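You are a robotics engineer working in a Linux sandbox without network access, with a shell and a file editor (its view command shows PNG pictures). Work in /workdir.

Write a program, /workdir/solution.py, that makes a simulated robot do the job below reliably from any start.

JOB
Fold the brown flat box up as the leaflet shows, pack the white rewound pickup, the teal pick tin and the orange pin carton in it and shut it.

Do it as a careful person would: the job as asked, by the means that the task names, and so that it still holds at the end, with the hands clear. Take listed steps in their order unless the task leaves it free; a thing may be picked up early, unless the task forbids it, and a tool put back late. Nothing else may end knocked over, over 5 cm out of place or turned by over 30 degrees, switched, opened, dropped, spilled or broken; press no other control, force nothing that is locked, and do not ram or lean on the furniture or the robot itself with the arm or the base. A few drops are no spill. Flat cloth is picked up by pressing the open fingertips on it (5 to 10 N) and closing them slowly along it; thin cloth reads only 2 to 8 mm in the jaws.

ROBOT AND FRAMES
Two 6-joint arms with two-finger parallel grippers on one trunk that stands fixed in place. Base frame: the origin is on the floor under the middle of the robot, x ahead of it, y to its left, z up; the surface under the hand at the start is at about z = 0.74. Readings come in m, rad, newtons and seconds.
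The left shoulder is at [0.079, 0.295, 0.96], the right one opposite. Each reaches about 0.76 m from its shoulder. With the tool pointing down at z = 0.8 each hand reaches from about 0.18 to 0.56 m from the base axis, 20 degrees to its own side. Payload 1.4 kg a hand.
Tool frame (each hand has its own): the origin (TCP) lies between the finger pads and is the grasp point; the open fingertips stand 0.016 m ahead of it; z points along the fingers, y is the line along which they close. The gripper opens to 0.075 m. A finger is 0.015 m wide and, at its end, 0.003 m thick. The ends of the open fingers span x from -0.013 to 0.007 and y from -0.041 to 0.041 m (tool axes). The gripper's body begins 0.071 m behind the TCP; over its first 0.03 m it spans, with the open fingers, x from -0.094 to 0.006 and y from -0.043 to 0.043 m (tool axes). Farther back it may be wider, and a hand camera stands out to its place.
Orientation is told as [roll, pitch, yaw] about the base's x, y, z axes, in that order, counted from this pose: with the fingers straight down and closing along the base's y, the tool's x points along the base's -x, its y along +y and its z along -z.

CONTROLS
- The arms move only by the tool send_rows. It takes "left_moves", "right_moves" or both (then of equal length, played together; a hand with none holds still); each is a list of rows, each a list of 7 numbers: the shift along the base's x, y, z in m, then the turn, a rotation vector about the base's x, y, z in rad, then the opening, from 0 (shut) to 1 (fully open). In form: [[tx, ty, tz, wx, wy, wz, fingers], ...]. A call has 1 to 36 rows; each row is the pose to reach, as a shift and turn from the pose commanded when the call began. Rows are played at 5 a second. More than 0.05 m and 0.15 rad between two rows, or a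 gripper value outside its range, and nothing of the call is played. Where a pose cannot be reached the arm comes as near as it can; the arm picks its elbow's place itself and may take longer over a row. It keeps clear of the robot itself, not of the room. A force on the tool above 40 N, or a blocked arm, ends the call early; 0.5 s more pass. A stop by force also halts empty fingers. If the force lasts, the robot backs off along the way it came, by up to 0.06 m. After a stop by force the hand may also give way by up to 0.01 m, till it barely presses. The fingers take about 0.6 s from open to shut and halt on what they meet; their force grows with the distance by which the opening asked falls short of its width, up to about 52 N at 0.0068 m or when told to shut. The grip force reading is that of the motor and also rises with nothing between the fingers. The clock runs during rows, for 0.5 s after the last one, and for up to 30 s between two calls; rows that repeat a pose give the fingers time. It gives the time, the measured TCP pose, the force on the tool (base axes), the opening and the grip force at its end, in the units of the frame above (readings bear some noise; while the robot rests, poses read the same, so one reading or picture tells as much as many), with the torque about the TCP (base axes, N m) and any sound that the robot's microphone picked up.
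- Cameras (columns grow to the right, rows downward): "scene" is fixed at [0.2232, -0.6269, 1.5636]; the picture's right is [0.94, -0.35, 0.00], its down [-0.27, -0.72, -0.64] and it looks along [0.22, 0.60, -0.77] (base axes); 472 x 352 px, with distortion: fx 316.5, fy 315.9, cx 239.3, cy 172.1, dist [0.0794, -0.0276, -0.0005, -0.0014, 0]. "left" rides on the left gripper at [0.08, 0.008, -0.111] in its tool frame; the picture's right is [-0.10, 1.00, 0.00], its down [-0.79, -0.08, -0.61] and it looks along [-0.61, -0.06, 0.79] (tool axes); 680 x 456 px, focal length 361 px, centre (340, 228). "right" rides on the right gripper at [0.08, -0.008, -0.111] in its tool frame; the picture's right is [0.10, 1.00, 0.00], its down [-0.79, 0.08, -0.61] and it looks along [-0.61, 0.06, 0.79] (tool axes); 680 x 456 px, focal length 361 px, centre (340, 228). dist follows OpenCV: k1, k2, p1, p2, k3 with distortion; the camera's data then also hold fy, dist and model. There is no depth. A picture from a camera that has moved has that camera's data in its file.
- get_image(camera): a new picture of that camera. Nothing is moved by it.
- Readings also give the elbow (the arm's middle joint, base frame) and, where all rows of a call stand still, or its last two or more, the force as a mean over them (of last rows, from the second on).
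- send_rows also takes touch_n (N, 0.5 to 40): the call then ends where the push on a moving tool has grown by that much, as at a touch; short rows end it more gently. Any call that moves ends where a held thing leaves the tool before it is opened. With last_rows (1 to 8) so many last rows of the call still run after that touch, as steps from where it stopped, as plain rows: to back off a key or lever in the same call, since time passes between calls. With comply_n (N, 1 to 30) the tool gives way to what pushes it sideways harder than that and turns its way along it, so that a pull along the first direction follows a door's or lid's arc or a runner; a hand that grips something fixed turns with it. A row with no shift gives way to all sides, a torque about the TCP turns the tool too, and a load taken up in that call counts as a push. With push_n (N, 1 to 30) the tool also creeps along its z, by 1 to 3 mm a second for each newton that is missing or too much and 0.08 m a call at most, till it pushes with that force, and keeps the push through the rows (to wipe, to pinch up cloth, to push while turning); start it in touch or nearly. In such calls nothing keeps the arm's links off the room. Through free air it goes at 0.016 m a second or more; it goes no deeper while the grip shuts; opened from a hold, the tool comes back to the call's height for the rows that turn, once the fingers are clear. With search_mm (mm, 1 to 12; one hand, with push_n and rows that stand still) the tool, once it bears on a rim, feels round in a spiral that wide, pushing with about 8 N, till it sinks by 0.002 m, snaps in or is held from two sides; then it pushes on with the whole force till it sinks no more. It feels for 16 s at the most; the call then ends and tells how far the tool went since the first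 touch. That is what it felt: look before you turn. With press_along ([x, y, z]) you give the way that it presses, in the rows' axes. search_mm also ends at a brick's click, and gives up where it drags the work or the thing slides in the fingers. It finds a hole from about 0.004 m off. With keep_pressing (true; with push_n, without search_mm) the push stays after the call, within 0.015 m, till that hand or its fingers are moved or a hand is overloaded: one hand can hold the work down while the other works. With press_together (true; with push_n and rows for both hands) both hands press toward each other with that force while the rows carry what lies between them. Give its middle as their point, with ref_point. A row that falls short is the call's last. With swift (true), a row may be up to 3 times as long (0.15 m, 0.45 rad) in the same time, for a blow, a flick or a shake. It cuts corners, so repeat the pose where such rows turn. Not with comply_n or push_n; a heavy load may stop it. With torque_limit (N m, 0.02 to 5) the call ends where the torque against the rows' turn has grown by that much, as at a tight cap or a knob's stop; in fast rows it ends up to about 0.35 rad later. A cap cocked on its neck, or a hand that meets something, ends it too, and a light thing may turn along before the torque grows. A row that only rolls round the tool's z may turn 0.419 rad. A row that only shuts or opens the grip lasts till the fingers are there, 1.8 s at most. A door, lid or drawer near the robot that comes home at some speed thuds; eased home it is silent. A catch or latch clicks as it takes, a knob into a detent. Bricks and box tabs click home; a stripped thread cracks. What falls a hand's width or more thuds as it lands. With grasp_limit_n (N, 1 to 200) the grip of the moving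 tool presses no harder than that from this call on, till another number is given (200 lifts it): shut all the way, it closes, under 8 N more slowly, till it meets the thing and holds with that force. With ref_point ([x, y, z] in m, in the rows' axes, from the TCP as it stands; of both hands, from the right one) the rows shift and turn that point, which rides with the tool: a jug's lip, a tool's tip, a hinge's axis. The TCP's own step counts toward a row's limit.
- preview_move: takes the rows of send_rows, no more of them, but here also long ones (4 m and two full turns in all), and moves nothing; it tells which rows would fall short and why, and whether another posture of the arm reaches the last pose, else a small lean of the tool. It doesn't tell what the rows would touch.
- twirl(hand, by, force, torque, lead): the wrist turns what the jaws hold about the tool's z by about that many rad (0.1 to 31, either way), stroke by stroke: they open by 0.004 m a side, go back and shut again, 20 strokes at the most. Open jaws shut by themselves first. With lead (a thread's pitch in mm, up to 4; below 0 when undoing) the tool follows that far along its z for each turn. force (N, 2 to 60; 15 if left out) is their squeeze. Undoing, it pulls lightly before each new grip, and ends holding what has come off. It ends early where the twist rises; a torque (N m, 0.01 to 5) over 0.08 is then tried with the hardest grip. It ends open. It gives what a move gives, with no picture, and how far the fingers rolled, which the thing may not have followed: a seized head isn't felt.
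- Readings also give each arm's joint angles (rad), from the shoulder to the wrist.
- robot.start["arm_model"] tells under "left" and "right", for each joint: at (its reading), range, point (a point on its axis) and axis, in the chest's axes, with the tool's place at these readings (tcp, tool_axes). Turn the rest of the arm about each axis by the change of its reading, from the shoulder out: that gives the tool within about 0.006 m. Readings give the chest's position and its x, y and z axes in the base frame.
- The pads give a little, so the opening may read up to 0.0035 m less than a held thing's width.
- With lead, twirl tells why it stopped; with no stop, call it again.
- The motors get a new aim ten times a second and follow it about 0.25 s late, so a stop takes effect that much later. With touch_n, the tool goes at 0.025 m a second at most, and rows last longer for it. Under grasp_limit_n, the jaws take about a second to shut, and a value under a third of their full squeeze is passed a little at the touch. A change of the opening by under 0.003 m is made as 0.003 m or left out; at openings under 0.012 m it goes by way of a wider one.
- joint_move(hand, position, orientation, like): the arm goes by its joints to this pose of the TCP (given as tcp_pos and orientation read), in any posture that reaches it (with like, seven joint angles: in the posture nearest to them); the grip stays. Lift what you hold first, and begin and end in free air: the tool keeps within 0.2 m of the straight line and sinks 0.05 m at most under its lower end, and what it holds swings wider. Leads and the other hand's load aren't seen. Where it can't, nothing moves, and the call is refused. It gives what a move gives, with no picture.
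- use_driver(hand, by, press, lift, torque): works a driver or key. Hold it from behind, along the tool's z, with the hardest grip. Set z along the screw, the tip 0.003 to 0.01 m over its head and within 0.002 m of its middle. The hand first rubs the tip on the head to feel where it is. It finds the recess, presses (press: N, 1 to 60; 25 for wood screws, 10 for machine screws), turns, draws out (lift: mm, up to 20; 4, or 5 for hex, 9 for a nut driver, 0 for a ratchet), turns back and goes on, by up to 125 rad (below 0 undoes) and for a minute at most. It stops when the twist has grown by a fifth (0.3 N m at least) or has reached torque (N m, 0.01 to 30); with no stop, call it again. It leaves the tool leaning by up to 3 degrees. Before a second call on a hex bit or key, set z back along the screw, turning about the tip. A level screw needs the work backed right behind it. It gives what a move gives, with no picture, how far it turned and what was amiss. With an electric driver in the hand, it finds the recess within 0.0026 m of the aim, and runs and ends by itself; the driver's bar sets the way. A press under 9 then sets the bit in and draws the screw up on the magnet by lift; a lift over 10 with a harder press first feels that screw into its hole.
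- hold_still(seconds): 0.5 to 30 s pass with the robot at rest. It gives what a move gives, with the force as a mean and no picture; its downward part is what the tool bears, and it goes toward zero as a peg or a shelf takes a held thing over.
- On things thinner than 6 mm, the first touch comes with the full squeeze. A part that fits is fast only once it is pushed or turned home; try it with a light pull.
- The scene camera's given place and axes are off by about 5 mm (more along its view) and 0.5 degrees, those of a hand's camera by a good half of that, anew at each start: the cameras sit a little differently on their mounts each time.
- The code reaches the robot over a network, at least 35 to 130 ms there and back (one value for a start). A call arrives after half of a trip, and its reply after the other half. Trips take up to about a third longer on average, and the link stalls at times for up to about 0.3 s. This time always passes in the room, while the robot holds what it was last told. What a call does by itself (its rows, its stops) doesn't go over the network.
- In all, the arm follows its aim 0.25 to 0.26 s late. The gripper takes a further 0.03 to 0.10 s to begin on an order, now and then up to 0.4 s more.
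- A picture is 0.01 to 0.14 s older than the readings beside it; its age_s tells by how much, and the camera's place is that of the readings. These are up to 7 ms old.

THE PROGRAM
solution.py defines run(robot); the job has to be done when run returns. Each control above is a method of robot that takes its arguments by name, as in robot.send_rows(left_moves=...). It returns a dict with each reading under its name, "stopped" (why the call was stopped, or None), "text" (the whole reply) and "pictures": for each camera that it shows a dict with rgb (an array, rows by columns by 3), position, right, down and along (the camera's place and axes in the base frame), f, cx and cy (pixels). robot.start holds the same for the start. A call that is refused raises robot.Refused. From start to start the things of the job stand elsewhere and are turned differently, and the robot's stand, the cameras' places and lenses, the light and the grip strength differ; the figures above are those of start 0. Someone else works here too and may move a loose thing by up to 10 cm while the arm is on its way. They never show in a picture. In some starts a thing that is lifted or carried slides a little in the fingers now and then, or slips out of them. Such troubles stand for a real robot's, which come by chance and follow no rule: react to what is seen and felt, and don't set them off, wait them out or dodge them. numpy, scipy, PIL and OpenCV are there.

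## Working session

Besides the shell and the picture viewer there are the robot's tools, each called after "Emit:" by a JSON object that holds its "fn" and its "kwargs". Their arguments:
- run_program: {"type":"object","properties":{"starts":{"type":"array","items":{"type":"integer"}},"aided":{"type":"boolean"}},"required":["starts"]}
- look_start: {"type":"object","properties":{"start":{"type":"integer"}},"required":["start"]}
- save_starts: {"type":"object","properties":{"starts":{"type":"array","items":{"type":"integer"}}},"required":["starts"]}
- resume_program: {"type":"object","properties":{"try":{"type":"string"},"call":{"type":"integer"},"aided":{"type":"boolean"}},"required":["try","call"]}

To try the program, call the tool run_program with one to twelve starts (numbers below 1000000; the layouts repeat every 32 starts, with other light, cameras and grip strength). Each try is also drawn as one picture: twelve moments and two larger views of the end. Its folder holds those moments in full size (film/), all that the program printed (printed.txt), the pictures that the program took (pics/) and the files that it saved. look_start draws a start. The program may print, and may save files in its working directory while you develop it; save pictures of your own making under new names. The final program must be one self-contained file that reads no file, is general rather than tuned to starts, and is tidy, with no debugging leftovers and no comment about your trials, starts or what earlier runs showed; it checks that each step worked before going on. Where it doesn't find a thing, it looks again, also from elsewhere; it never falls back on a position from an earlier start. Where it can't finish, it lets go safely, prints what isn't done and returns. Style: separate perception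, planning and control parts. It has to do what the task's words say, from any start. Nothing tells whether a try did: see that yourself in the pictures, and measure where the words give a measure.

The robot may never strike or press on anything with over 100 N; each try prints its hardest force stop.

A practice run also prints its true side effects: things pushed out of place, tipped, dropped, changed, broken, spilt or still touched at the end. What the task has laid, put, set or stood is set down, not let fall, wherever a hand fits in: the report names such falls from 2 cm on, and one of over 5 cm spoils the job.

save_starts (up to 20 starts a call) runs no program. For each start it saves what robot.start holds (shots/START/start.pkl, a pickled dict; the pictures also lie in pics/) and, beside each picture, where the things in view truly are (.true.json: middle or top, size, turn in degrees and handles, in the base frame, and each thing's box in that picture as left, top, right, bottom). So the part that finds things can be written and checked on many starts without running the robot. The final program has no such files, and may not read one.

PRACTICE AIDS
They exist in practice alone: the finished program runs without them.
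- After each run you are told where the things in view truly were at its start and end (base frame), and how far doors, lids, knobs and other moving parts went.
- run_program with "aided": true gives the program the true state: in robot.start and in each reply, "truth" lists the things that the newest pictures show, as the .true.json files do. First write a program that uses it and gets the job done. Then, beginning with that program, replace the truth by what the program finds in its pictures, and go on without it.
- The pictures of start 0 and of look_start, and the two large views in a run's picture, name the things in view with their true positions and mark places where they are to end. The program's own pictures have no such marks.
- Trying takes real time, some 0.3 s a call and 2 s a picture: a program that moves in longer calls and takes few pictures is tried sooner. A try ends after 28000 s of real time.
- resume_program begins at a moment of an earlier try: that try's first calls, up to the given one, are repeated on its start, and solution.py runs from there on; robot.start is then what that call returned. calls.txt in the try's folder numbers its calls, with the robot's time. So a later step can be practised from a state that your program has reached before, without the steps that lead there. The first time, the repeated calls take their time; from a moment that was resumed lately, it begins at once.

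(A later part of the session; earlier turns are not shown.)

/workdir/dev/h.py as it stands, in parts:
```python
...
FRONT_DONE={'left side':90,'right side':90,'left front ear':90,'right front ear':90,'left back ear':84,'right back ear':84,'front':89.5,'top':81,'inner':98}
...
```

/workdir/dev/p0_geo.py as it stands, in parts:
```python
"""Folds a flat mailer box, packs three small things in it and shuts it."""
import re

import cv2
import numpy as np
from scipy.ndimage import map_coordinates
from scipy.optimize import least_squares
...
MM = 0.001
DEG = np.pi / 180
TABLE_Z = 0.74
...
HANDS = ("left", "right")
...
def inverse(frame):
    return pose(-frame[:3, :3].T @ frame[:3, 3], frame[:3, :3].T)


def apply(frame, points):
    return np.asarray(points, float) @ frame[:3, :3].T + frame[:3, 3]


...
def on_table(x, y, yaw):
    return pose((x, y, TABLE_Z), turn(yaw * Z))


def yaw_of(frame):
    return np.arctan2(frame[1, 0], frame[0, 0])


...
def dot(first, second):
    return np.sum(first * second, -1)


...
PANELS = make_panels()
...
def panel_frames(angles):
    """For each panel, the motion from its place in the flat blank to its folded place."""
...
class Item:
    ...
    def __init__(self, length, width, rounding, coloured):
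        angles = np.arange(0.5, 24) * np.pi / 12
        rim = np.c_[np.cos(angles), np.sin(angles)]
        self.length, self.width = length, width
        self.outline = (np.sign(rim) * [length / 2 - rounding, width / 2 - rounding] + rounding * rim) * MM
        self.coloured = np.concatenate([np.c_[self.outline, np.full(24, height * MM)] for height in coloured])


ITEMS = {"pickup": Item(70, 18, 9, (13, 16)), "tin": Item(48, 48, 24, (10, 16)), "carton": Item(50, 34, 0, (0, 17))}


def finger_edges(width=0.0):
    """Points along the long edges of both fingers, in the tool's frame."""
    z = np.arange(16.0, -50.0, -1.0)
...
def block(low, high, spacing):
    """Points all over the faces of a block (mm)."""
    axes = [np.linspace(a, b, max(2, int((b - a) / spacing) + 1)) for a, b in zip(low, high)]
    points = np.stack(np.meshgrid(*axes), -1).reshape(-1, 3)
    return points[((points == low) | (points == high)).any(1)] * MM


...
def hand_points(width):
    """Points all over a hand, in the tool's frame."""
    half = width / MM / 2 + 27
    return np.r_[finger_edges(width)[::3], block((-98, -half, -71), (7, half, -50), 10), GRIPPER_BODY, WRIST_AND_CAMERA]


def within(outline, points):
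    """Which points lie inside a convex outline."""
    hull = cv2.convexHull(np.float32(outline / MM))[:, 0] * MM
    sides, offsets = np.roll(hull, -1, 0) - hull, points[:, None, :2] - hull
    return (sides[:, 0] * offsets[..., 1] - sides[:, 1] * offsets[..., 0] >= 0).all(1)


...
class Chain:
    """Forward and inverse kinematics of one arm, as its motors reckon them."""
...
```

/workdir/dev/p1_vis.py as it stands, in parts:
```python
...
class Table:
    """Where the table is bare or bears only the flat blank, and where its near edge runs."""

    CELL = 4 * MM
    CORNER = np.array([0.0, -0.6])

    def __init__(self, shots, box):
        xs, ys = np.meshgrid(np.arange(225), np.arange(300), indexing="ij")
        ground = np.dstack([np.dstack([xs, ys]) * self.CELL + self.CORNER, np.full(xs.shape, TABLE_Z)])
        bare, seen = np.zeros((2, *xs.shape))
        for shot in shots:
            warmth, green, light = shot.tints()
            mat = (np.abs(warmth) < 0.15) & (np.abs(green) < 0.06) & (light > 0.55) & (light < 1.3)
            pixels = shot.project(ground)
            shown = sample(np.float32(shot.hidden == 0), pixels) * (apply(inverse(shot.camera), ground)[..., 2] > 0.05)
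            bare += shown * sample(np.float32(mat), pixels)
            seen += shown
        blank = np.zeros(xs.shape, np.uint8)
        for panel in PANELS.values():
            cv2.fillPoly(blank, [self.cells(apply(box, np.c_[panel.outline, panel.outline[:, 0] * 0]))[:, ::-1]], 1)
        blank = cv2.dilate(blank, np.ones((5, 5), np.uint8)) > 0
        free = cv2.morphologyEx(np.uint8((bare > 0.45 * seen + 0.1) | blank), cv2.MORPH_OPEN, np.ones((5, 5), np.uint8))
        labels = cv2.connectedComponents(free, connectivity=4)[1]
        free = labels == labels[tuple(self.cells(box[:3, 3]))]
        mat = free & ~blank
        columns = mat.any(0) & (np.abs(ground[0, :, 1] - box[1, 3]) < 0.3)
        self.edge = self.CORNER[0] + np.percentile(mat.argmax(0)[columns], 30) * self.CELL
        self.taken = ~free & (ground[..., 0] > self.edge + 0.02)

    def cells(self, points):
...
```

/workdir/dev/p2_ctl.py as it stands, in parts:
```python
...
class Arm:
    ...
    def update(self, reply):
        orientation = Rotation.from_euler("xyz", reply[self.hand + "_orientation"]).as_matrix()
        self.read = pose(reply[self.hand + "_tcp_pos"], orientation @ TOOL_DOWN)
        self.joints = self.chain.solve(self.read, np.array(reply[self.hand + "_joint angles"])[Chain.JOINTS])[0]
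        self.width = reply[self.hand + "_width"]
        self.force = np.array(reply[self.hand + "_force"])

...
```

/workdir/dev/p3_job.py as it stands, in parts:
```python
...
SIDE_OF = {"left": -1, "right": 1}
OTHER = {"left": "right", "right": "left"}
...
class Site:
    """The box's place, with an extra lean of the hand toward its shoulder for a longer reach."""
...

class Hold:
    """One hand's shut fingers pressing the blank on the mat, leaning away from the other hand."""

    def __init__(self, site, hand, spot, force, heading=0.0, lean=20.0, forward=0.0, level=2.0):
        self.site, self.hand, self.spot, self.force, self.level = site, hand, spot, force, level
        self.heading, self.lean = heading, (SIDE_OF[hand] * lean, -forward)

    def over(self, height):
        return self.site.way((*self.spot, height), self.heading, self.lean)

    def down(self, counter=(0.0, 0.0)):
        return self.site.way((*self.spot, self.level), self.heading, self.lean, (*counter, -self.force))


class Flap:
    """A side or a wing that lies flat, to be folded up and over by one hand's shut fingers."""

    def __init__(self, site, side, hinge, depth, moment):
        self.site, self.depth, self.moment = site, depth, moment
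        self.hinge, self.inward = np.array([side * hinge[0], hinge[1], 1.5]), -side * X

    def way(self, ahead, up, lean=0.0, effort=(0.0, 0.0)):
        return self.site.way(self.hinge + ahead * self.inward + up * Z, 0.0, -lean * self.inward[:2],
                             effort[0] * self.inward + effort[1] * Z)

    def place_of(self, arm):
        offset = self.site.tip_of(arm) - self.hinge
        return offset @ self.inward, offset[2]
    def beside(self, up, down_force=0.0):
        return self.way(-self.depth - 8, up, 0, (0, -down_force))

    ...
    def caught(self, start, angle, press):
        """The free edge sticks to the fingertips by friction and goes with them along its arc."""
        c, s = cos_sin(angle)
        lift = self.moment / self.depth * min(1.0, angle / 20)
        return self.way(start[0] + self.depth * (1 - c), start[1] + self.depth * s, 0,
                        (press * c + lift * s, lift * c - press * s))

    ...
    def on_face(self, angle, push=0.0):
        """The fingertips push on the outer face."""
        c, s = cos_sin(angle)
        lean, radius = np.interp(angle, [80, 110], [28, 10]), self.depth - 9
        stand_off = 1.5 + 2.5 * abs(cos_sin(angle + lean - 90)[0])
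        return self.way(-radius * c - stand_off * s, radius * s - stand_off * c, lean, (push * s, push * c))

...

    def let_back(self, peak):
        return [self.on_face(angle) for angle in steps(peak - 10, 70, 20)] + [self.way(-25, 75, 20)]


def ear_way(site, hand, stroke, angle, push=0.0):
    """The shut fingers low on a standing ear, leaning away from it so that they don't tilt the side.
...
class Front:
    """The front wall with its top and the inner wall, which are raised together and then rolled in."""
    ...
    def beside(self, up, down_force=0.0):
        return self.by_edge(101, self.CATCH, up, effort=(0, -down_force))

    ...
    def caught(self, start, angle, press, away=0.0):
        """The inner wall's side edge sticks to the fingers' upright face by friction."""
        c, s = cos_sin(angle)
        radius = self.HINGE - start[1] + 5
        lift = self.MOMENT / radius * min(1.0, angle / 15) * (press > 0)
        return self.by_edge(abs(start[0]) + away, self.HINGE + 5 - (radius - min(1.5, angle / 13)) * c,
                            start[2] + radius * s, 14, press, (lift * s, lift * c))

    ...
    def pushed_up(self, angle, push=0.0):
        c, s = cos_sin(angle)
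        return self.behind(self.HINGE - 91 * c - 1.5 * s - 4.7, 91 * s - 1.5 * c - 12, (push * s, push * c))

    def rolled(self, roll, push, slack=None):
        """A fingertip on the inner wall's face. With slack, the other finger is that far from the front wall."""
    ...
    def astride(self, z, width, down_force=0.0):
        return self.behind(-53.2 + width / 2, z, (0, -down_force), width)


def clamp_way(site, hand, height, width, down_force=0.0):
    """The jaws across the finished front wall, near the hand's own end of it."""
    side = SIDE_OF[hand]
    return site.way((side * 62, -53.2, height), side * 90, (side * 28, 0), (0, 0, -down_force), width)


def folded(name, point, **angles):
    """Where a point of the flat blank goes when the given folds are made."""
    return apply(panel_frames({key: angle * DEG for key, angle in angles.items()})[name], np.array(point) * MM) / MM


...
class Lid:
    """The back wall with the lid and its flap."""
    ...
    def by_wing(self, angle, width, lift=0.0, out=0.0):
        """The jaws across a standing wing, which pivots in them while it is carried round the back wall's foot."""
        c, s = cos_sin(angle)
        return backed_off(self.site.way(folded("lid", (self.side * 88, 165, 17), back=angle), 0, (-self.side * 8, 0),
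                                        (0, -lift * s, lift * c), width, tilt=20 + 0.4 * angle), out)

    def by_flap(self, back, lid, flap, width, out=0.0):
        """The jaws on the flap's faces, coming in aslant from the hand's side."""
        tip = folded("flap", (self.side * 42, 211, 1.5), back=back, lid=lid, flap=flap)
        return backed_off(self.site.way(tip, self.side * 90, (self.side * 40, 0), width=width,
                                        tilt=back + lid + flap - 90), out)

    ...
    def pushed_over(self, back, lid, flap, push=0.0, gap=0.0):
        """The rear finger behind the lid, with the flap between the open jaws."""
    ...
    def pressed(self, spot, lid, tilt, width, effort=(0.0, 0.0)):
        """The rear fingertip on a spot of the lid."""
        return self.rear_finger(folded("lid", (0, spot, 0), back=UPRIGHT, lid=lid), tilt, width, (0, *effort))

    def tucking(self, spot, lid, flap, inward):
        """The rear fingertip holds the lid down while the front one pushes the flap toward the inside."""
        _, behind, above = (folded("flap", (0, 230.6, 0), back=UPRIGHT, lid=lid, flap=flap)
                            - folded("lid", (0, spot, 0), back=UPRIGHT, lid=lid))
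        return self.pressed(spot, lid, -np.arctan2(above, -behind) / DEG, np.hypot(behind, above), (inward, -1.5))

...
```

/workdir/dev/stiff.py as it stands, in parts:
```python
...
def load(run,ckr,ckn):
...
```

```bash
cd /workdir; cp -r dev dev_bak1; python3 - <<'E'
s=open('dev/p3_job.py').read()
a=s.index('class Hold:'); b=s.index('class Flap:')
s=s[:a]+'''class Hold:
    """The other hand's shut fingers, which press the box on the mat and lean away from the working hand."""

    SPOTS = {  # step: spot, force, heading, lean outward and forward
        "side": ((50, 0, 2), 20, 0, (20, 0)),
        "front ear": ((55, 140, 2), 12, 0, (20, -10)),
        "back ear": ((55, -10, 2), 12, 0, (20, 0)),
        "catch": ((25, 5, 2), 22, 30, (25, 0)),
        "roll": ((40, 16, 2), 18, 32, (25, 0)),
        "wing": ((50, 150, 2), 20, 0, (20, -22)),
        "shut": ((89, -54, 46), 16, -45, (33, -12)),
    }

    def __init__(self, site, hand, step):
        (x, y, self.level), self.force, heading, lean = self.SPOTS[step]
        side = SIDE_OF[hand]
        self.site, self.hand, self.spot = site, hand, np.array([side * x, y])
        self.heading, self.lean = side * heading, (side * lean[0], lean[1])

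    def over(self, height, shift=(0.0, 0.0)):
        return self.site.way((*(self.spot + shift), height), self.heading, self.lean)

    def down(self, counter=(0.0, 0.0)):
        return self.site.way((*self.spot, self.level), self.heading, self.lean, (*counter, -self.force))


'''+s[b:]
s=s.replace('''    def __init__(self, site, side, hinge, depth, moment):
        self.site, self.depth, self.moment = site, depth, moment
        self.hinge, self.inward = np.array([side * hinge[0], hinge[1], 1.5]), -side * X

    def way(self, ahead, up, lean=0.0, effort=(0.0, 0.0)):
        return self.site.way(self.hinge + ahead * self.inward + up * Z, 0.0, -lean * self.inward[:2],
''','''    KINDS = {  # hinge, depth, the crease's moment, the angle at which the catch ends, the peak, the usual lean
        "side": ((96.5, 0), 43.4, 180, 42, 160, 0),
        "wing": ((92, 163), 35.5, 220, 54, 166, -22),
    }

    def __init__(self, site, hand, kind):
        hinge, self.depth, self.moment, self.catch, self.peak, lean = self.KINDS[kind]
        self.site, self.lean = site, np.array([0, lean])
        self.hinge, self.inward = np.array([SIDE_OF[hand] * hinge[0], hinge[1], 1.5]), -SIDE_OF[hand] * X

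    def way(self, ahead, up, lean=0.0, effort=(0.0, 0.0)):
        return self.site.way(self.hinge + ahead * self.inward + up * Z, 0.0, self.lean - lean * self.inward[:2],
''')
s=s.replace('''    def let_back(self, peak):
        return [self.on_face(angle) for angle in steps(peak - 10, 70, 20)] + [self.way(-25, 75, 20)]
''','''    def let_back(self):
        return [self.on_face(angle) for angle in steps(self.peak - 10, 70, 20)] + [self.way(-25, 75, 20)]
''')
s=s.replace('''def folded(name''','''def carrying_way(site, hand, height, width):
    """The jaws across the standing side that is at the hand's own end of the box."""
    return site.way((SIDE_OF[hand] * 96.5, 8, height), width=width)


def ready_way(box, hand):
    """Beside the box and well above it, from where the hand can go to any step."""
    return Site(box).way((SIDE_OF[hand] * 190, -20, 125), 0, (SIDE_OF[hand] * 15, -8))


def folded(name''')
s=s.rstrip()+'''


def key_ways(step, site, hand):
    """The waypoints that bound what the working hand does in a step."""
    if step in Flap.KINDS:
        flap = Flap(site, hand, step)
        return [flap.beside(0), flap.way(-flap.depth - 10, 4, 28), flap.on_face(130), flap.on_face(flap.peak)]
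    if step == "front ear":
        return ([ear_way(site, hand, "front first", angle) for angle in (-50, 10, 60)]
                + [ear_way(site, hand, "front second", angle) for angle in (20, 50, 90, 148)])
    if step == "back ear":
        return [ear_way(site, hand, "back", angle) for angle in (-50, 0, 60, 100, 143)]
    front, lid = Front(site, hand), Lid(site, hand)
    if step == "catch":
        return [front.beside(0), front.beside(60), front.caught((91, front.CATCH, 0), 0, 0)]
    if step == "roll":
        return [front.pushed_up(33), front.pushed_up(60), front.rolled(50, 0), front.astride(20, 0)]
    if step == "back":
        return [lid.by_wing(0, 34), lid.by_wing(50, 0), lid.by_wing(102, 0), lid.by_flap(44, 0, 66, 54, 70),
                lid.by_flap(44, 0, 46, 54), lid.by_flap(34, 0, 120, 0)]
    if step == "shut":
        return [lid.pushed_over(41, 0, 68, gap=14), lid.pushed_over(90, 12, 68), lid.pushed_over(90, 56, 68),
                lid.tucking(165, 76, 118, 0), lid.pressed(165, 90, -7, 62)]
    return [carrying_way(site, hand, 22, 0)]


def holding_ways(step, site, hand):
    return [clamp_way(site, hand, 16, 0)] if step == "back" else [Hold(site, hand, step).down()]


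class Role:
    """What one hand has to reach in a step, and the extra leans with which the step still works."""

    LEANS = {  # step: leans outward and toward the lid, and how much they bother
        "side": ([(0, lean) for lean in (0, -8, 8, -16, 16, -24, 24, -32)], 0.5),
        "wing": ([(0, lean) for lean in (0, -7, 8, -13, 16)], 0.7),
        "front ear": ([(0, 0), (0, -7), (0, 7), (7, 0), (0, -13), (7, -7)], 2.0),
        "back ear": ([(0, 0), (0, -7), (7, 0), (0, -13), (7, -7), (7, -14)], 2.0),
        "catch": ([(0, lean) for lean in (0, 8, -8, 15, -15)], 1.5),
        "roll": ([(0, 0), (7, 0), (-7, 0)], 1.5),
        "carry": ([(0, lean) for lean in (0, -8, 8, -16, 16, -24, 24, -32)], 0.15),
        "hold": ([(out, lean) for out in (0, 9) for lean in (0, -8, 8, -16, 16, -24)], 0.25),
    }

    def __init__(self, step, hand, holding=False):
        leans, bother = self.LEANS.get("hold" if holding and step not in ("back", "shut") else step, ([(0, 0)], 0))
        self.hand, self.eases = hand, np.array(leans) * (SIDE_OF[hand], 1)
        self.bother = bother * dot(self.eases, self.eases) / 100
        ways = [(holding_ways if holding else key_ways)(step, Site(np.eye(4), ease), hand) for ease in self.eases]
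        self.poses = np.array([[way.pose for way in some] for some in ways])
        points = np.concatenate([apply(way.pose, hand_points(way.width)) for way in ways[0]])
        self.points = lowest_of(points[points[:, 2] < 0.13], 8 * MM)

    def costs(self, chains, boxes):
        """For each pose of the box and each lean, how awkward the role is."""
        slack = chains[self.hand].slack(boxes[:, None, None] @ self.poses).min(-1)
        return self.bother + shortfall(slack, 12 * MM)

    def site(self, chains, *boxes):
        return Site(boxes[0], self.eases[self.costs(chains, np.array(boxes)).max(0).argmin()])


def shortfall(margin, wanted):
    return (np.maximum(wanted - margin, 0) / (4 * MM)) ** 2


def lowest_of(points, cell):
    points = points[points[:, 2].argsort()]
    return points[np.unique(np.round(points[:, :2] / cell), axis=0, return_index=True)[1]]


@lru_cache(None)
def roles_of(step, hand):
    """The working hand's role in a step, and the other hand's."""
    return (Role(step, hand),) if step == "carry" else (Role(step, hand), Role(step, OTHER[hand], True))


def box_points(angles, spacing):
    """Points all over the box's panels, in its frame."""
    frames, points = panel_frames({name: angle * DEG for name, angle in angles.items()}), []
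    for name, panel in PANELS.items():
        low, high = panel.outline.min(0) / MM, panel.outline.max(0) / MM
        grid = block((*low, 1.5), (*high, 1.5), spacing)
        middle = panel.outline.mean(0)
        points.append(apply(frames[name], grid[within(middle + 1.001 * (panel.outline - middle), grid)]))
    return np.concatenate(points)


class Layout:
    """What lies round the box, and where the box should lie so that the arms can do the steps to come."""

    ITEM_HEIGHT = 18 * MM
    CARRY_COST = 6.0

    def __init__(self, chains, table, items):
        self.chains, self.table, self.items = chains, table, items
        fixed = np.uint8(table.taken)
        for name, place in items.items():
            cv2.circle(fixed, tuple(map(int, table.cells(place[:3, 3])[::-1])), int(ITEMS[name].length / 8) + 3, 0, -1)
        fixed = cv2.morphologyEx(fixed, cv2.MORPH_OPEN, np.ones((3, 3), np.uint8))
        self.distance = (distance_transform_edt(1 - fixed) - distance_transform_edt(fixed)) * table.CELL

    def room(self, points, but=None):
        """How far the nearest of some points stays from the items and from all else, which rises from its foot."""
        cells, over = self.table.cells(points), points[..., 2] - TABLE_Z - self.ITEM_HEIGHT
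        room = self.distance[cells[..., 0], cells[..., 1]] + np.maximum(over, 0) / 2
        for name, place in self.items.items():
            if name != but:
                room = np.minimum(room, np.maximum(ITEMS[name].distance(apply(inverse(place), points)), over))
        return room.min(-1)

    def crowding(self, boxes, points, wanted):
        return shortfall(self.room(points @ boxes[:, :3, :3].swapaxes(1, 2) + boxes[:, None, :3, 3]), wanted)

    def step_costs(self, boxes, steps, hand):
        return sum(role.costs(self.chains, boxes).min(1) + self.crowding(boxes, role.points, 8 * MM)
                   for step in steps for role in roles_of(step, hand))

    def better_hand(self, box, *steps):
        return min(HANDS, key=lambda hand: self.step_costs(box[None], steps, hand)[0])

    def best_place(self, box, angles, stages, carriers):
        """The pose to take the box to and the hand that does it, or None if it lies well enough.

        Each stage is a weight, some steps and the hands of which one is to do them.
        """
        grid = np.meshgrid(np.arange(0.26, 0.5, 0.01), box[1, 3] + np.arange(-0.14, 0.15, 0.01),
                           np.arange(-135, -44, 5) * DEG)
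        boxes = np.array([box] + [on_table(*place) for place in np.stack(grid, -1).reshape(-1, 3)])
        corners = boxes[:, 0] @ np.array([(96.5, -56.6, 0, 1000), (-96.5, -56.6, 0, 1000)]).T * MM
        costs = shortfall(corners.min(1) - self.table.edge, 2 * MM)
        costs += self.crowding(boxes, lowest_of(box_points(angles, 10), 14 * MM), 13 * MM)
        chosen = np.r_[0, np.flatnonzero(costs < max(20, np.sort(costs)[20]))]
        boxes, costs = boxes[chosen], costs[chosen]
        for weight, steps, hands in stages:
            costs += weight * np.min([self.step_costs(boxes, steps, hand) for hand in hands], 0)
        grips = [roles_of("carry", hand)[0].costs(self.chains, boxes) for hand in carriers]
        grips = np.array([np.maximum(grip, grip[0]).min(1) for grip in grips])
        way = np.linalg.norm(boxes[:, :2, 3] - box[:2, 3], axis=1) + 0.15 * np.linalg.norm(boxes[:, 0, :2] - box[0, :2], axis=1)
        costs[1:] += (self.CARRY_COST + grips.min(0) + way / 0.04)[1:]
        best = costs.argmin()
        self.last = costs[0], costs[best]  # DEV
        return (boxes[best], carriers[grips[:, best].argmin()]) if best else None
'''
open('dev/p3_job.py','w').write(s)
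s=open('dev/p0_geo.py').read()
s=s.replace('import re\n','import re\nfrom functools import lru_cache\n').replace('import map_coordinates','import distance_transform_edt, map_coordinates')
s=s.replace('''        self.length, self.width = length, width
''','''        self.length, self.width, self.rounding = length, width, rounding
''').replace('''for height in coloured])

''','''for height in coloured])

    def distance(self, points):
        """From its outline, for points in its own frame."""
        beyond = np.abs(points[..., :2]) - (np.array([self.length, self.width]) / 2 - self.rounding) * MM
        return np.linalg.norm(np.maximum(beyond, 0), axis=-1) + np.minimum(beyond.max(-1), 0) - self.rounding * MM

''',1)
open('dev/p0_geo.py','w').write(s)
E
cat > dev/synth.py <<'E'
from h import *
from p3_job import *
L=pickle.load(open('/workdir/tmp/layouts.pkl','rb')); O=pickle.load(open('/workdir/tmp/offsets.pkl','rb'))
O.update({2:(.458,-.279),8:(.258,-.229),12:(.358,-.279),14:(.458,-.429),17:(.358,-.379),18:(.458,-.329),23:(.358,-.379),27:(.458,-.429),30:(.358,-.329)})
FULL={'pickup':'white rewound pickup','tin':'teal pick tin','carton':'orange pin carton'}
def tpose(t): return on_table(*t['centre'][:2],t['yaw']*DEG)
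def synth(k):
    st=pickle.load(open(f'/workdir/shots/{k}/start.pkl','rb')); xv,yv=O[k]
    T=Table.__new__(Table); xs,ys=np.meshgrid(np.arange(225)*T.CELL,np.arange(300)*T.CELL-.6,indexing='ij'); T.edge=xv-.148
    T.taken=((xs>xv+.29)|(ys>yv+.625)|((ys<yv+.029)&(xs>xv-.026)&(xs<xv+.18)))&(xs>T.edge+.02)
    return Layout({h:Chain(st,h) for h in HANDS},T,{n:tpose(L[k][f]) for n,f in FULL.items()}),tpose(L[k]['brown flat box'])
def fmt(B): return f'({B[0,3]*1000:.0f},{B[1,3]*1000:.0f},{yaw_of(B)/DEG:.0f})'
E
cat > tmp/pl.py <<'E'
import sys; sys.path.insert(0,'/workdir/dev')
from synth import *
def cost(lay,B,steps,h): return lay.step_costs(B[None],steps,h)[0]
for k in (map(int,sys.argv[1:]) if sys.argv[1:] else range(32)):
    if k in (1,14): continue
    lay,B=synth(k); t0=time.time(); A={}
    h=lay.better_hand(B,'side','carry'); s=f'{k:2d} {fmt(B)} {h[0]}{cost(lay,B,["side"],h):.0f}'; A[h+' side']=90
    def arr(stages,car):
        global B,s
        r=lay.best_place(B,A,stages,car)
        if r: B=r[0]; s+=f' ->{r[1][0]}{fmt(B)}'
    ears=[(('front ear','back ear'),(x,)) for x in HANDS]; front=(('catch','roll'),HANDS)
    arr([(1,('side',),(OTHER[h],))]+[(1,*e) for e in ears]+[(.5,*front)],(h,)); s+=f' S{cost(lay,B,["side"],OTHER[h]):.0f}'; A[OTHER[h]+' side']=90
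    arr([(1,*e) for e in ears]+[(.5,*front)],HANDS); s+=' E'+'/'.join(f'{cost(lay,B,[e],x):.0f}' for x in HANDS for e in ('front ear','back ear'))
    A.update({f'{x} {e} ear':86 for x in HANDS for e in ('front','back')})
    arr([(1,*front)],HANDS); h=lay.better_hand(B,'catch','roll'); s+=f' F{h[0]}{cost(lay,B,["catch"],h):.0f}/{cost(lay,B,["roll"],h):.0f}'; A.update(FRONT_DONE)
    arr([(1,('wing',),(x,)) for x in HANDS]+[(1,('back',),HANDS),(1,('shut',),HANDS)],HANDS)
    s+=' W'+'/'.join(f'{cost(lay,B,["wing"],x):.0f}' for x in HANDS)
    for e in ('back','shut'): h=lay.better_hand(B,e); s+=f' {e}{h[0]}{cost(lay,B,[e],h):.0f}'
    print(s,f'{time.time()-t0:.0f}s',flush=True)
E
python3 tmp/pl.py
```

```text
 0 (477,103,-76) l1 ->l(390,63,-90) S0 E0/0/0/0 Fl0/0 ->l(390,73,-90) W0/0 backl0 shutl0 68s
 2 (487,62,-58) l1 ->l(400,22,-85) S0 E0/0/0/0 Fl0/0 W0/0 backl0 shutl0 56s
 3 (379,-7,-126) r0 ->r(390,-7,-95) S0 E0/0/0/0 Fl0/0 W0/0 backr0 shutl0 76s
 4 (339,144,-118) l0 ->l(390,74,-95) S0 E0/0/0/0 Fl0/0 W0/0 backl3 shutl0 72s
 5 (324,-26,-91) l0 ->l(390,-26,-90) S0 E0/0/0/0 Fl0/0 W0/0 backr0 shutl0 79s
 6 (363,-29,-103) l0 ->l(390,-19,-95) S0 E0/0/0/0 Fl0/0 W0/0 backr0 shutl0 74s
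 7 (442,103,-105) l0 ->l(390,103,-90) S1 E0/0/0/1 Fl0/0 W0/0 backl0 shutl0 56s
 8 (242,138,-123) l10 ->l(320,128,-55) S0 E477/0/7/31 ->l(320,68,-45) Fr0/0 ->l(310,68,-90) W0/0 backl0 shutl14 40s
 9 (461,76,-106) r0 ->r(410,56,-95) S0 E0/0/0/0 Fl0/0 ->l(400,56,-90) W0/0 backl0 shutl0 56s
Still running in the background as job /tmp/bash_jobs.1000/9a0e43336c2e (pid 5449).
```

```bash
cd /workdir; kill -- -$(cat /tmp/bash_jobs.1000/9a0e43336c2e/pid); python3 - <<'E'
s=open('dev/p3_job.py').read()
a=s.index('class Layout:')
s=s[:a]+'''class Layout:
    """What lies round the box, and where the box should lie so that the arms can do the steps to come."""

    ITEM_HEIGHT = 18 * MM
    CARRY_COST = 6.0

    def __init__(self, chains, table, items):
        self.chains, self.table = chains, table
        self.to_fixed = (distance_transform_edt(~table.taken) - distance_transform_edt(table.taken)) * table.CELL
        self.to_items = np.min([np.ones(table.taken.shape)] + [ITEMS[name].distance(apply(inverse(place), table.ground))
                                                              for name, place in items.items()], 0)

    def room(self, frames, points):
        """For each frame, how far its points stay from the items and from all else, which slopes up from its foot."""
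        placed = frames[:, :3, :3] @ points.T + frames[:, :3, 3:]
        cells = tuple(np.moveaxis(self.table.cells(placed.swapaxes(1, 2)), -1, 0))
        over = placed[:, 2] - TABLE_Z - self.ITEM_HEIGHT
        return np.minimum(self.to_fixed[cells] + np.maximum(over, 0) / 2, np.maximum(self.to_items[cells], over)).min(1)

    def step_costs(self, boxes, steps, hand):
        return sum(role.costs(self.chains, boxes).min(1) + shortfall(self.room(boxes, role.points), 8 * MM)
                   for step in steps for role in roles_of(step, hand))

    def better_hand(self, box, *steps):
        return min(HANDS, key=lambda hand: self.step_costs(box[None], steps, hand)[0])

    def lying_costs(self, boxes, outline):
        """The box has to lie clear of other things, with its whole floor on the table."""
        corners = boxes[:, 0] @ np.array([(96.5, -56.6, 0, 1000), (-96.5, -56.6, 0, 1000)]).T * MM
        return shortfall(corners.min(1) - self.table.edge, 2 * MM) + shortfall(self.room(boxes, outline), 13 * MM)

    def stage_costs(self, boxes, stages):
        """Each stage is a weight, some steps, and the hands of which one is to do them."""
        return sum(weight * np.min([self.step_costs(boxes, steps, hand) for hand in hands], 0)
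                   for weight, steps, hands in stages)

    def carry_costs(self, box, boxes, hand):
        grip = roles_of("carry", hand)[0]
        way = np.linalg.norm(boxes[:, :2, 3] - box[:2, 3], axis=1) + 0.15 * np.linalg.norm(boxes[:, 0, :2] - box[0, :2], axis=1)
        return np.maximum(grip.costs(self.chains, boxes), grip.costs(self.chains, box[None])).min(1) + way / 0.04

    def best_place(self, box, angles, stages, carriers):
        """The pose to take the box to and the hand that does it, or None if it lies well enough."""
        outline = lowest_of(box_points(angles, 10), 16 * MM)
        staying = (self.lying_costs(box[None], outline) + self.stage_costs(box[None], stages))[0]
        if staying < self.CARRY_COST:
            return None
        best = np.array([0.38, box[1, 3], -90 * DEG])
        for spacing, counts in (((0.02, 0.02, 10 * DEG), (6, 7, 5)), ((0.007, 0.007, 3 * DEG), (2, 2, 2))):
            grid = np.meshgrid(*[np.arange(-count, count + 1) for count in counts])
            places = best + np.stack(grid, -1).reshape(-1, 3) * spacing
            boxes = np.array([on_table(*place) for place in places])
            costs = self.lying_costs(boxes, outline)
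            chosen = costs < max(25, np.sort(costs)[20])
            places, boxes = places[chosen], boxes[chosen]
            carrying = np.array([self.carry_costs(box, boxes, hand) for hand in carriers])
            costs = costs[chosen] + self.stage_costs(boxes, stages) + carrying.min(0) + self.CARRY_COST
            best = places[costs.argmin()]
        return (on_table(*best), carriers[carrying[:, costs.argmin()].argmin()]) if costs.min() < staying else None
'''
s=s.replace('''        self.points = lowest_of(points[points[:, 2] < 0.13], 8 * MM)''','''        outside = (np.abs(points[:, 0]) > 0.09) | (np.abs(points[:, 1] - 0.04) > 0.14)
        self.points = np.r_[[[0, 0, 0.1]], lowest_of(points[outside & (points[:, 2] < 0.13)], 12 * MM)]''')
open('dev/p3_job.py','w').write(s)
s=open('dev/p1_vis.py').read()
s=s.replace('''    def __init__(self, shots, box):
        xs, ys = np.meshgrid(np.arange(225), np.arange(300), indexing="ij")
        ground = np.dstack([np.dstack([xs, ys]) * self.CELL + self.CORNER, np.full(xs.shape, TABLE_Z)])
''','''    def __init__(self, shots, box, items):
        xs, ys = np.meshgrid(np.arange(225), np.arange(300), indexing="ij")
        self.ground = ground = np.dstack([np.dstack([xs, ys]) * self.CELL + self.CORNER, np.full(xs.shape, TABLE_Z)])
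''').replace('''        self.taken = ~free & (ground[..., 0] > self.edge + 0.02)
''','''        for name, place in items.items():
            free |= ITEMS[name].distance(apply(inverse(place), ground)) < 16 * MM
        taken = np.uint8(~free & (ground[..., 0] > self.edge + 0.02))
        self.taken = cv2.morphologyEx(taken, cv2.MORPH_OPEN, np.ones((3, 3), np.uint8)) > 0
''').replace('"""Where the table is bare or bears only the flat blank, and where its near edge runs."""','"""Where the table bears more than the blank and the items, and where its near edge runs."""')
open('dev/p1_vis.py','w').write(s)
s=open('dev/synth.py').read()
s=s.replace("T.edge=xv-.148","T.edge=xv-.148; T.ground=np.dstack([xs,ys,0*xs+.74])")
open('dev/synth.py','w').write(s)
E
export OMP_NUM_THREADS=1 OPENBLAS_NUM_THREADS=1; (timeout 250 python3 tmp/pl.py $(seq 0 15) > tmp/a.txt &  timeout 250 python3 tmp/pl.py $(seq 16 31) > tmp/b.txt; wait); cat tmp/a.txt tmp/b.txt
```

```text
 0 (477,103,-76) l1 ->l(394,70,-93) S0 E0/0/0/0 Fl0/0 ->l(387,83,-90) W0/0 backl0 shutl0 1s
 2 (487,62,-58) l1 ->l(400,28,-84) S0 E0/0/0/0 Fl0/0 W0/0 backl0 shutl0 0s
 3 (379,-7,-126) r0 ->r(387,-7,-93) S0 E0/0/0/0 Fl0/0 W0/0 backr0 shutl0 0s
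 4 (339,144,-118) l0 ->l(387,84,-93) S0 E0/0/0/0 Fl0/0 W0/0 backl0 shutl0 0s
 5 (324,-26,-91) l0 ->l(387,-26,-90) S0 E0/0/0/0 Fl0/0 W0/0 backr0 shutl0 0s
 6 (363,-29,-103) l0 ->l(387,-29,-93) S0 E0/0/0/0 Fl0/0 W0/0 backr0 shutl0 0s
 7 (442,103,-105) l0 ->l(393,103,-90) S0 E0/0/0/1 Fl0/0 W0/0 backl0 shutl0 0s
 8 (242,138,-123) l10 ->l(320,98,-53) S0 E476/0/36/20 ->l(327,71,-44) Fr0/0 ->l(307,71,-90) W0/0 backl0 shutl21 1s
 9 (461,76,-106) r0 ->r(407,50,-96) S0 E0/0/0/0 Fl0/0 ->l(386,36,-96) W0/0 backr0 shutl0 1s
10 (459,84,-68) l1 ->l(393,37,-84) S0 E0/0/0/0 Fl0/0 W0/0 backl0 shutl0 0s
11 (444,48,-73) l0 ->l(394,54,-90) S0 E0/0/0/0 Fl0/0 W0/0 backl0 shutl0 0s
12 (321,40,-85) l0 ->l(387,40,-87) S0 E0/0/0/0 Fr0/0 W0/0 backl0 shutl0 0s
13 (441,122,-119) r0 ->r(387,82,-93) S0 E0/0/0/0 Fl0/0 W0/0 backl0 shutl0 0s
15 (444,70,-101) l0 ->l(394,63,-96) S0 E0/0/0/0 Fl0/0 ->l(386,63,-93) W0/0 backl0 shutl0 1s
16 (428,-38,-102) l0 S0 E0/3/1/0 Fl0/0 W1/0 backr0 shutr0 0s
17 (389,-7,-70) l0 ->l(387,6,-87) S0 E0/0/0/0 Fr0/0 W0/0 backl0 shutl0 0s
18 (491,43,-120) r1 ->r(407,37,-97) S0 E0/0/0/0 Fl0/0 ->l(393,24,-97) W0/0 backr0 shutl0 1s
19 (434,29,-86) l0 S0 E0/0/0/2 Fl0/0 ->l(406,29,-86) W0/0 backl0 shutl0 0s
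20 (273,91,-68) r0 ->r(360,104,-90) S0 E6/0/6/1 ->l(353,104,-56) Fr0/0 ->l(333,90,-74) W0/0 backl0 shutl0 1s
21 (474,59,-99) l0 ->l(407,53,-96) S0 E0/0/0/0 Fl0/0 ->l(400,60,-90) W0/0 backl0 shutl0 1s
22 (447,-56,-118) r0 ->r(393,-36,-96) S0 E0/0/0/0 Fl0/0 W1/0 backr0 shutl0 0s
23 (388,-20,-92) l0 S0 E0/0/0/0 Fl0/0 W0/0 backr0 shutl0 0s
24 (325,115,-85) l0 ->l(360,102,-90) S0 E6/0/6/0 ->l(353,102,-56) Fr0/0 ->l(333,88,-74) W0/0 backl0 shutl0 1s
25 (450,12,-71) l0 ->l(400,18,-84) S0 E0/0/0/0 Fl0/0 W0/4 backl0 shutl0 0s
26 (418,61,-105) l0 ->l(394,67,-93) S0 E0/0/0/0 Fl0/0 W0/0 backl1 shutl0 0s
27 (492,-89,-64) l0 ->l(407,-56,-84) S0 E0/0/0/0 Fl0/0 ->l(400,-63,-90) W0/0 backr0 shutl0 1s
28 (380,49,-79) r0 S0 E4/0/0/1 Fr0/0 W2/0 backl0 shutl0 0s
29 (437,55,-70) r0 ->r(393,35,-84) S0 E0/0/0/0 Fl0/0 W0/0 backl0 shutl0 0s
30 (322,-11,-81) l0 ->l(387,-4,-87) S0 E0/0/0/0 Fr0/0 W0/0 backl0 shutl0 0s
31 (385,-56,-60) r0 ->r(394,-62,-84) S0 E0/0/0/0 Fl0/0 ->l(387,-62,-87) W0/0 backr0 shutl0 1s
```

```bash
cd /workdir; ls runs/043_start23 runs/054_start23 | tr '\n' ' '; for r in 042 043 054; do tail -n +5 runs/${r}_start23/*.py; done; cut -c1-200 runs/043_start23/printed.txt | grep -v "^CK" | tail -22; cut -c1-200 runs/054_start23/printed.txt | head -12
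```

```text
runs/043_start23: calls.txt ck_back.pkl ck_flap.pkl ck_wings.pkl film film.png log.pkl pics printed.txt solution.py  runs/054_start23: calls.txt ck_dipped.pkl ck_flap.pkl ck_over.pkl film film.png log.pkl pics printed.txt solution.py def run(robot):
    j=devjob(robot,'038_start23','r130'); j.angles=dict(FRONT_DONE)
    j.latch_front('right'); j.locate('right'); j.ck('front')
    for h in ('right','left'): j.crease_wing(h)
    j.ck('wings')
def run(robot):
    j=devjob(robot,'042_start23','front')
    for h in ('right','left'): j.crease_wing(h)
    j.locate('left','left wing','right wing'); j.ck('wings')
    j.raise_back('right'); j.locate('right','back','lid'); j.ck('back')
    j.crease_flap('right'); j.ck('flap')
@main
def run(robot):
    j=devjob(robot,'043_start23','back'); hand='right'; side=1; j.radius=30
    print(j.angles); j.angles.update(back=46,lid=0)
    j.crease_flap(hand,120)
    j.angles.update(FRONT_DONE); j.angles.update({'left wing':100,'right wing':92,'back':43,'lid':0,'flap':68})
    j.ck('flap')
    j.locate(hand,'back','lid','flap'); j.angles.update(flap=68,lid=0)
    j.shut(hand); j.rig.wait(10); j.note('end')
[98] peak: LS=90 RS=90 lfe=90 lbe=84 rbe=83 IW=98 lw=1 rw=172 box[387, -25, 742] -92 t0 |r tip[64.1, 158.8, 3.0] P[-1.1, -1.0, -8.6] w0
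[99] held: LS=90 RS=90 lfe=90 lbe=84 rbe=83 IW=98 lw=1 rw=172 box[387, -25, 742] -92 t0 |r tip[64.1, 158.9, 3.0] P[-1.2, -1.0, -8.6] w0
[101] folded: LS=90 RS=90 lfe=90 lbe=84 rbe=83 lw=1 rw=101 box[387, -25, 742] -92 t0 |r tip[117.3, 162.2, 77.0] P[0.2, 0.3, -0.7] w0
  fit 73 1.0 [-1.  -0.6 -1.4] 0.8 {}
[106] push: LS=90 lfe=90 lbe=84 rbe=83 FW=89 top=81 IW=98 rw=101 box[387, -25, 742] -92 t0 |l tip[-120.7, 154.7, -2.9] P[12.5, 3.1, -9.0] w0
[107] caught: LS=90 lfe=90 lbe=84 rbe=83 FW=89 top=81 IW=98 lw=39 rw=101 box[387, -25, 742] -92 t0 |l tip[-111.7, 155.2, 20.6] P[13.4, 0.9, -4.9] w0
[108] turned: LS=90 lfe=90 lbe=84 rbe=83 FW=89 top=81 IW=98 lw=133 rw=101 box[387, -25, 742] -92 t0 |l tip[-69.4, 162.4, 23.4] P[1.9, -0.1, -2.2] w0
[109] peak: LS=90 lfe=90 lbe=84 rbe=83 FW=89 top=81 IW=98 lw=172 rw=101 box[387, -25, 742] -92 t0 |l tip[-61.5, 156.6, 1.3] P[-0.7, -2.0, -6.1] w0
[110] held: LS=90 lfe=90 lbe=84 rbe=83 FW=89 top=81 IW=98 lw=172 rw=101 box[387, -25, 742] -92 t0 |l tip[-61.3, 156.8, 1.4] P[-0.6, -1.6, -6.7] w0
[112] folded: LS=90 lbe=84 rbe=83 FW=89 top=81 IW=98 lw=102 rw=101 box[387, -25, 742] -92 t0 |l tip[-116.1, 163.3, 76.4] P[-0.2, 0.1, 0.1] w0
  fit 103 0.99 [ 1.  -2.5 -3. ] -0.2 {'left wing': 104, 'right wing': 103}
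[117] wing held: LS=90 lfe=90 lbe=84 rbe=83 FW=90 top=81 IW=100 lw=102 rw=91 box[386, -24, 742] -91 t0 |r tip[89.5, 165.1, 17.7] P[-0.8, -0.0, -0.6] w3
[118] half: LS=90 lfe=90 lbe=86 rbe=86 FW=91 top=82 IW=99 BW=42 lw=101 rw=91 box[385, -25, 743] -92 t2 |r tip[91.0, 116.9, 90.7] P[-0.8, -2.7, 3.0] w3
[119] up: LS=90 lfe=90 lbe=90 rbe=90 FW=91 top=82 IW=99 BW=91 lw=101 rw=90 box[382, -27, 744] -94 t2 |r tip[93.2, 18.8, 102.0] P[-1.5, -7.6, 4.1] w3
[120] held: LS=90 lfe=90 lbe=90 rbe=90 FW=90 top=82 IW=99 BW=91 lw=101 rw=90 box[381, -27, 743] -94 t2 |r tip[93.6, 17.6, 101.5] P[-1.7, -5.0, 2.0] w3
[121] back: LS=90 lfe=90 lbe=87 rbe=87 FW=90 top=82 IW=99 BW=58 lid=10 lw=101 rw=91 box[388, -23, 742] -90 t0 |r tip[89.8, 86.1, 98.8] P[-0.2, 1.7, 0.4] w3
[122] let go: LS=90 lfe=90 lbe=86 rbe=86 FW=90 top=82 IW=99 BW=46 lw=101 rw=91 box[388, -24, 742] -90 t0 |r tip[86.8, 50.9, 145.6] P[0.7, -1.9, 2.2] w30
  fit 61 0.56 [-0.9  2.4 -1.2] 0.5 {'back': 45, 'lid': 1}
[124] at flap: LS=90 lfe=90 lbe=86 rbe=86 FW=90 top=82 IW=99 BW=46 lw=101 rw=91 box[388, -24, 742] -90 t0 |r tip[41.8, 158.7, 113.6] P[0.2, 0.1, 0.1] w54
[125] pinched: LS=90 lfe=90 lbe=86 rbe=86 FW=90 top=82 IW=99 BW=41 lid=4 flap=46 lw=101 rw=91 box[387, -24, 741] -90 t0 |r tip[41.4, 161.4, 115.0] P[1.6, -1.4, 1.1] w3
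[126] peak: LS=90 lfe=90 lbe=85 rbe=84 FW=90 top=82 IW=99 BW=33 lid=2 flap=99 lw=101 rw=91 box[387, -24, 741] -90 t0 |r tip[41.4, 167.8, 90.3] P[-0.9, 2.1, -0.9] w3
[128] flap: LS=90 lfe=90 lbe=86 rbe=86 FW=90 top=82 IW=99 BW=41 lid=1 flap=56 lw=101 rw=91 box[387, -24, 742] -90 t0 |r tip[81.5, 149.6, 156.0] P[0.6, -0.6, 1.4] w20
{'left side': 90, 'right side': 90, 'left front ear': 90, 'right front ear': 90, 'left back ear': 84, 'right back ear': 84, 'front': 89.5, 'top': 81, 'inner': 98, 'right wing': np.float64(103.43029830
[124] at flap: BW=45 box[388, -24, 742] -90 t0 |r tip[42.1, 158.2, 114.3] P[1.5, -1.1, 1.9] w54
[125] pinched: BW=41 lid=4 flap=46 box[387, -24, 741] -90 t0 |r tip[41.7, 161.2, 116.5] P[1.8, -2.0, 1.5] w3
[126] peak: BW=33 lid=2 flap=120 box[387, -24, 741] -90 t0 |r tip[42.2, 164.2, 85.8] P[-0.6, 1.7, 0.9] w3
[128] flap: BW=41 lid=1 flap=68 box[387, -24, 742] -90 t0 |r tip[80.6, 137.8, 154.5] P[0.8, -1.0, 1.5] w20
CK flap call 129
  fit 186 0.77 [2.8 0.7 0.3] 0.3 {'back': 41, 'lid': 0, 'flap': 72}
[133] over: BW=91 lid=47 flap=68 box[388, -24, 741] -91 t0 |r tip[11.2, -24.8, 93.7] P[-0.1, -1.5, -2.2] w72 |l tip[-91.6, -58.1, 41.9] P[0.6, 0.1, -14.5] w0
CK over call 133
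46.80995509020951 161.85037816077053
[134] bent g0.8: BW=91 lid=50 flap=74 box[386, -26, 741] -92 t0 |r tip[11.2, -21.8, 91.5] P[1.0, -0.5, 0.7] w57
[135] bent g0.2: BW=91 lid=54 flap=81 box[386, -26, 741] -92 t0 |r tip[12.4, -23.2, 87.2] P[0.8, 0.7, -0.3] w50
```

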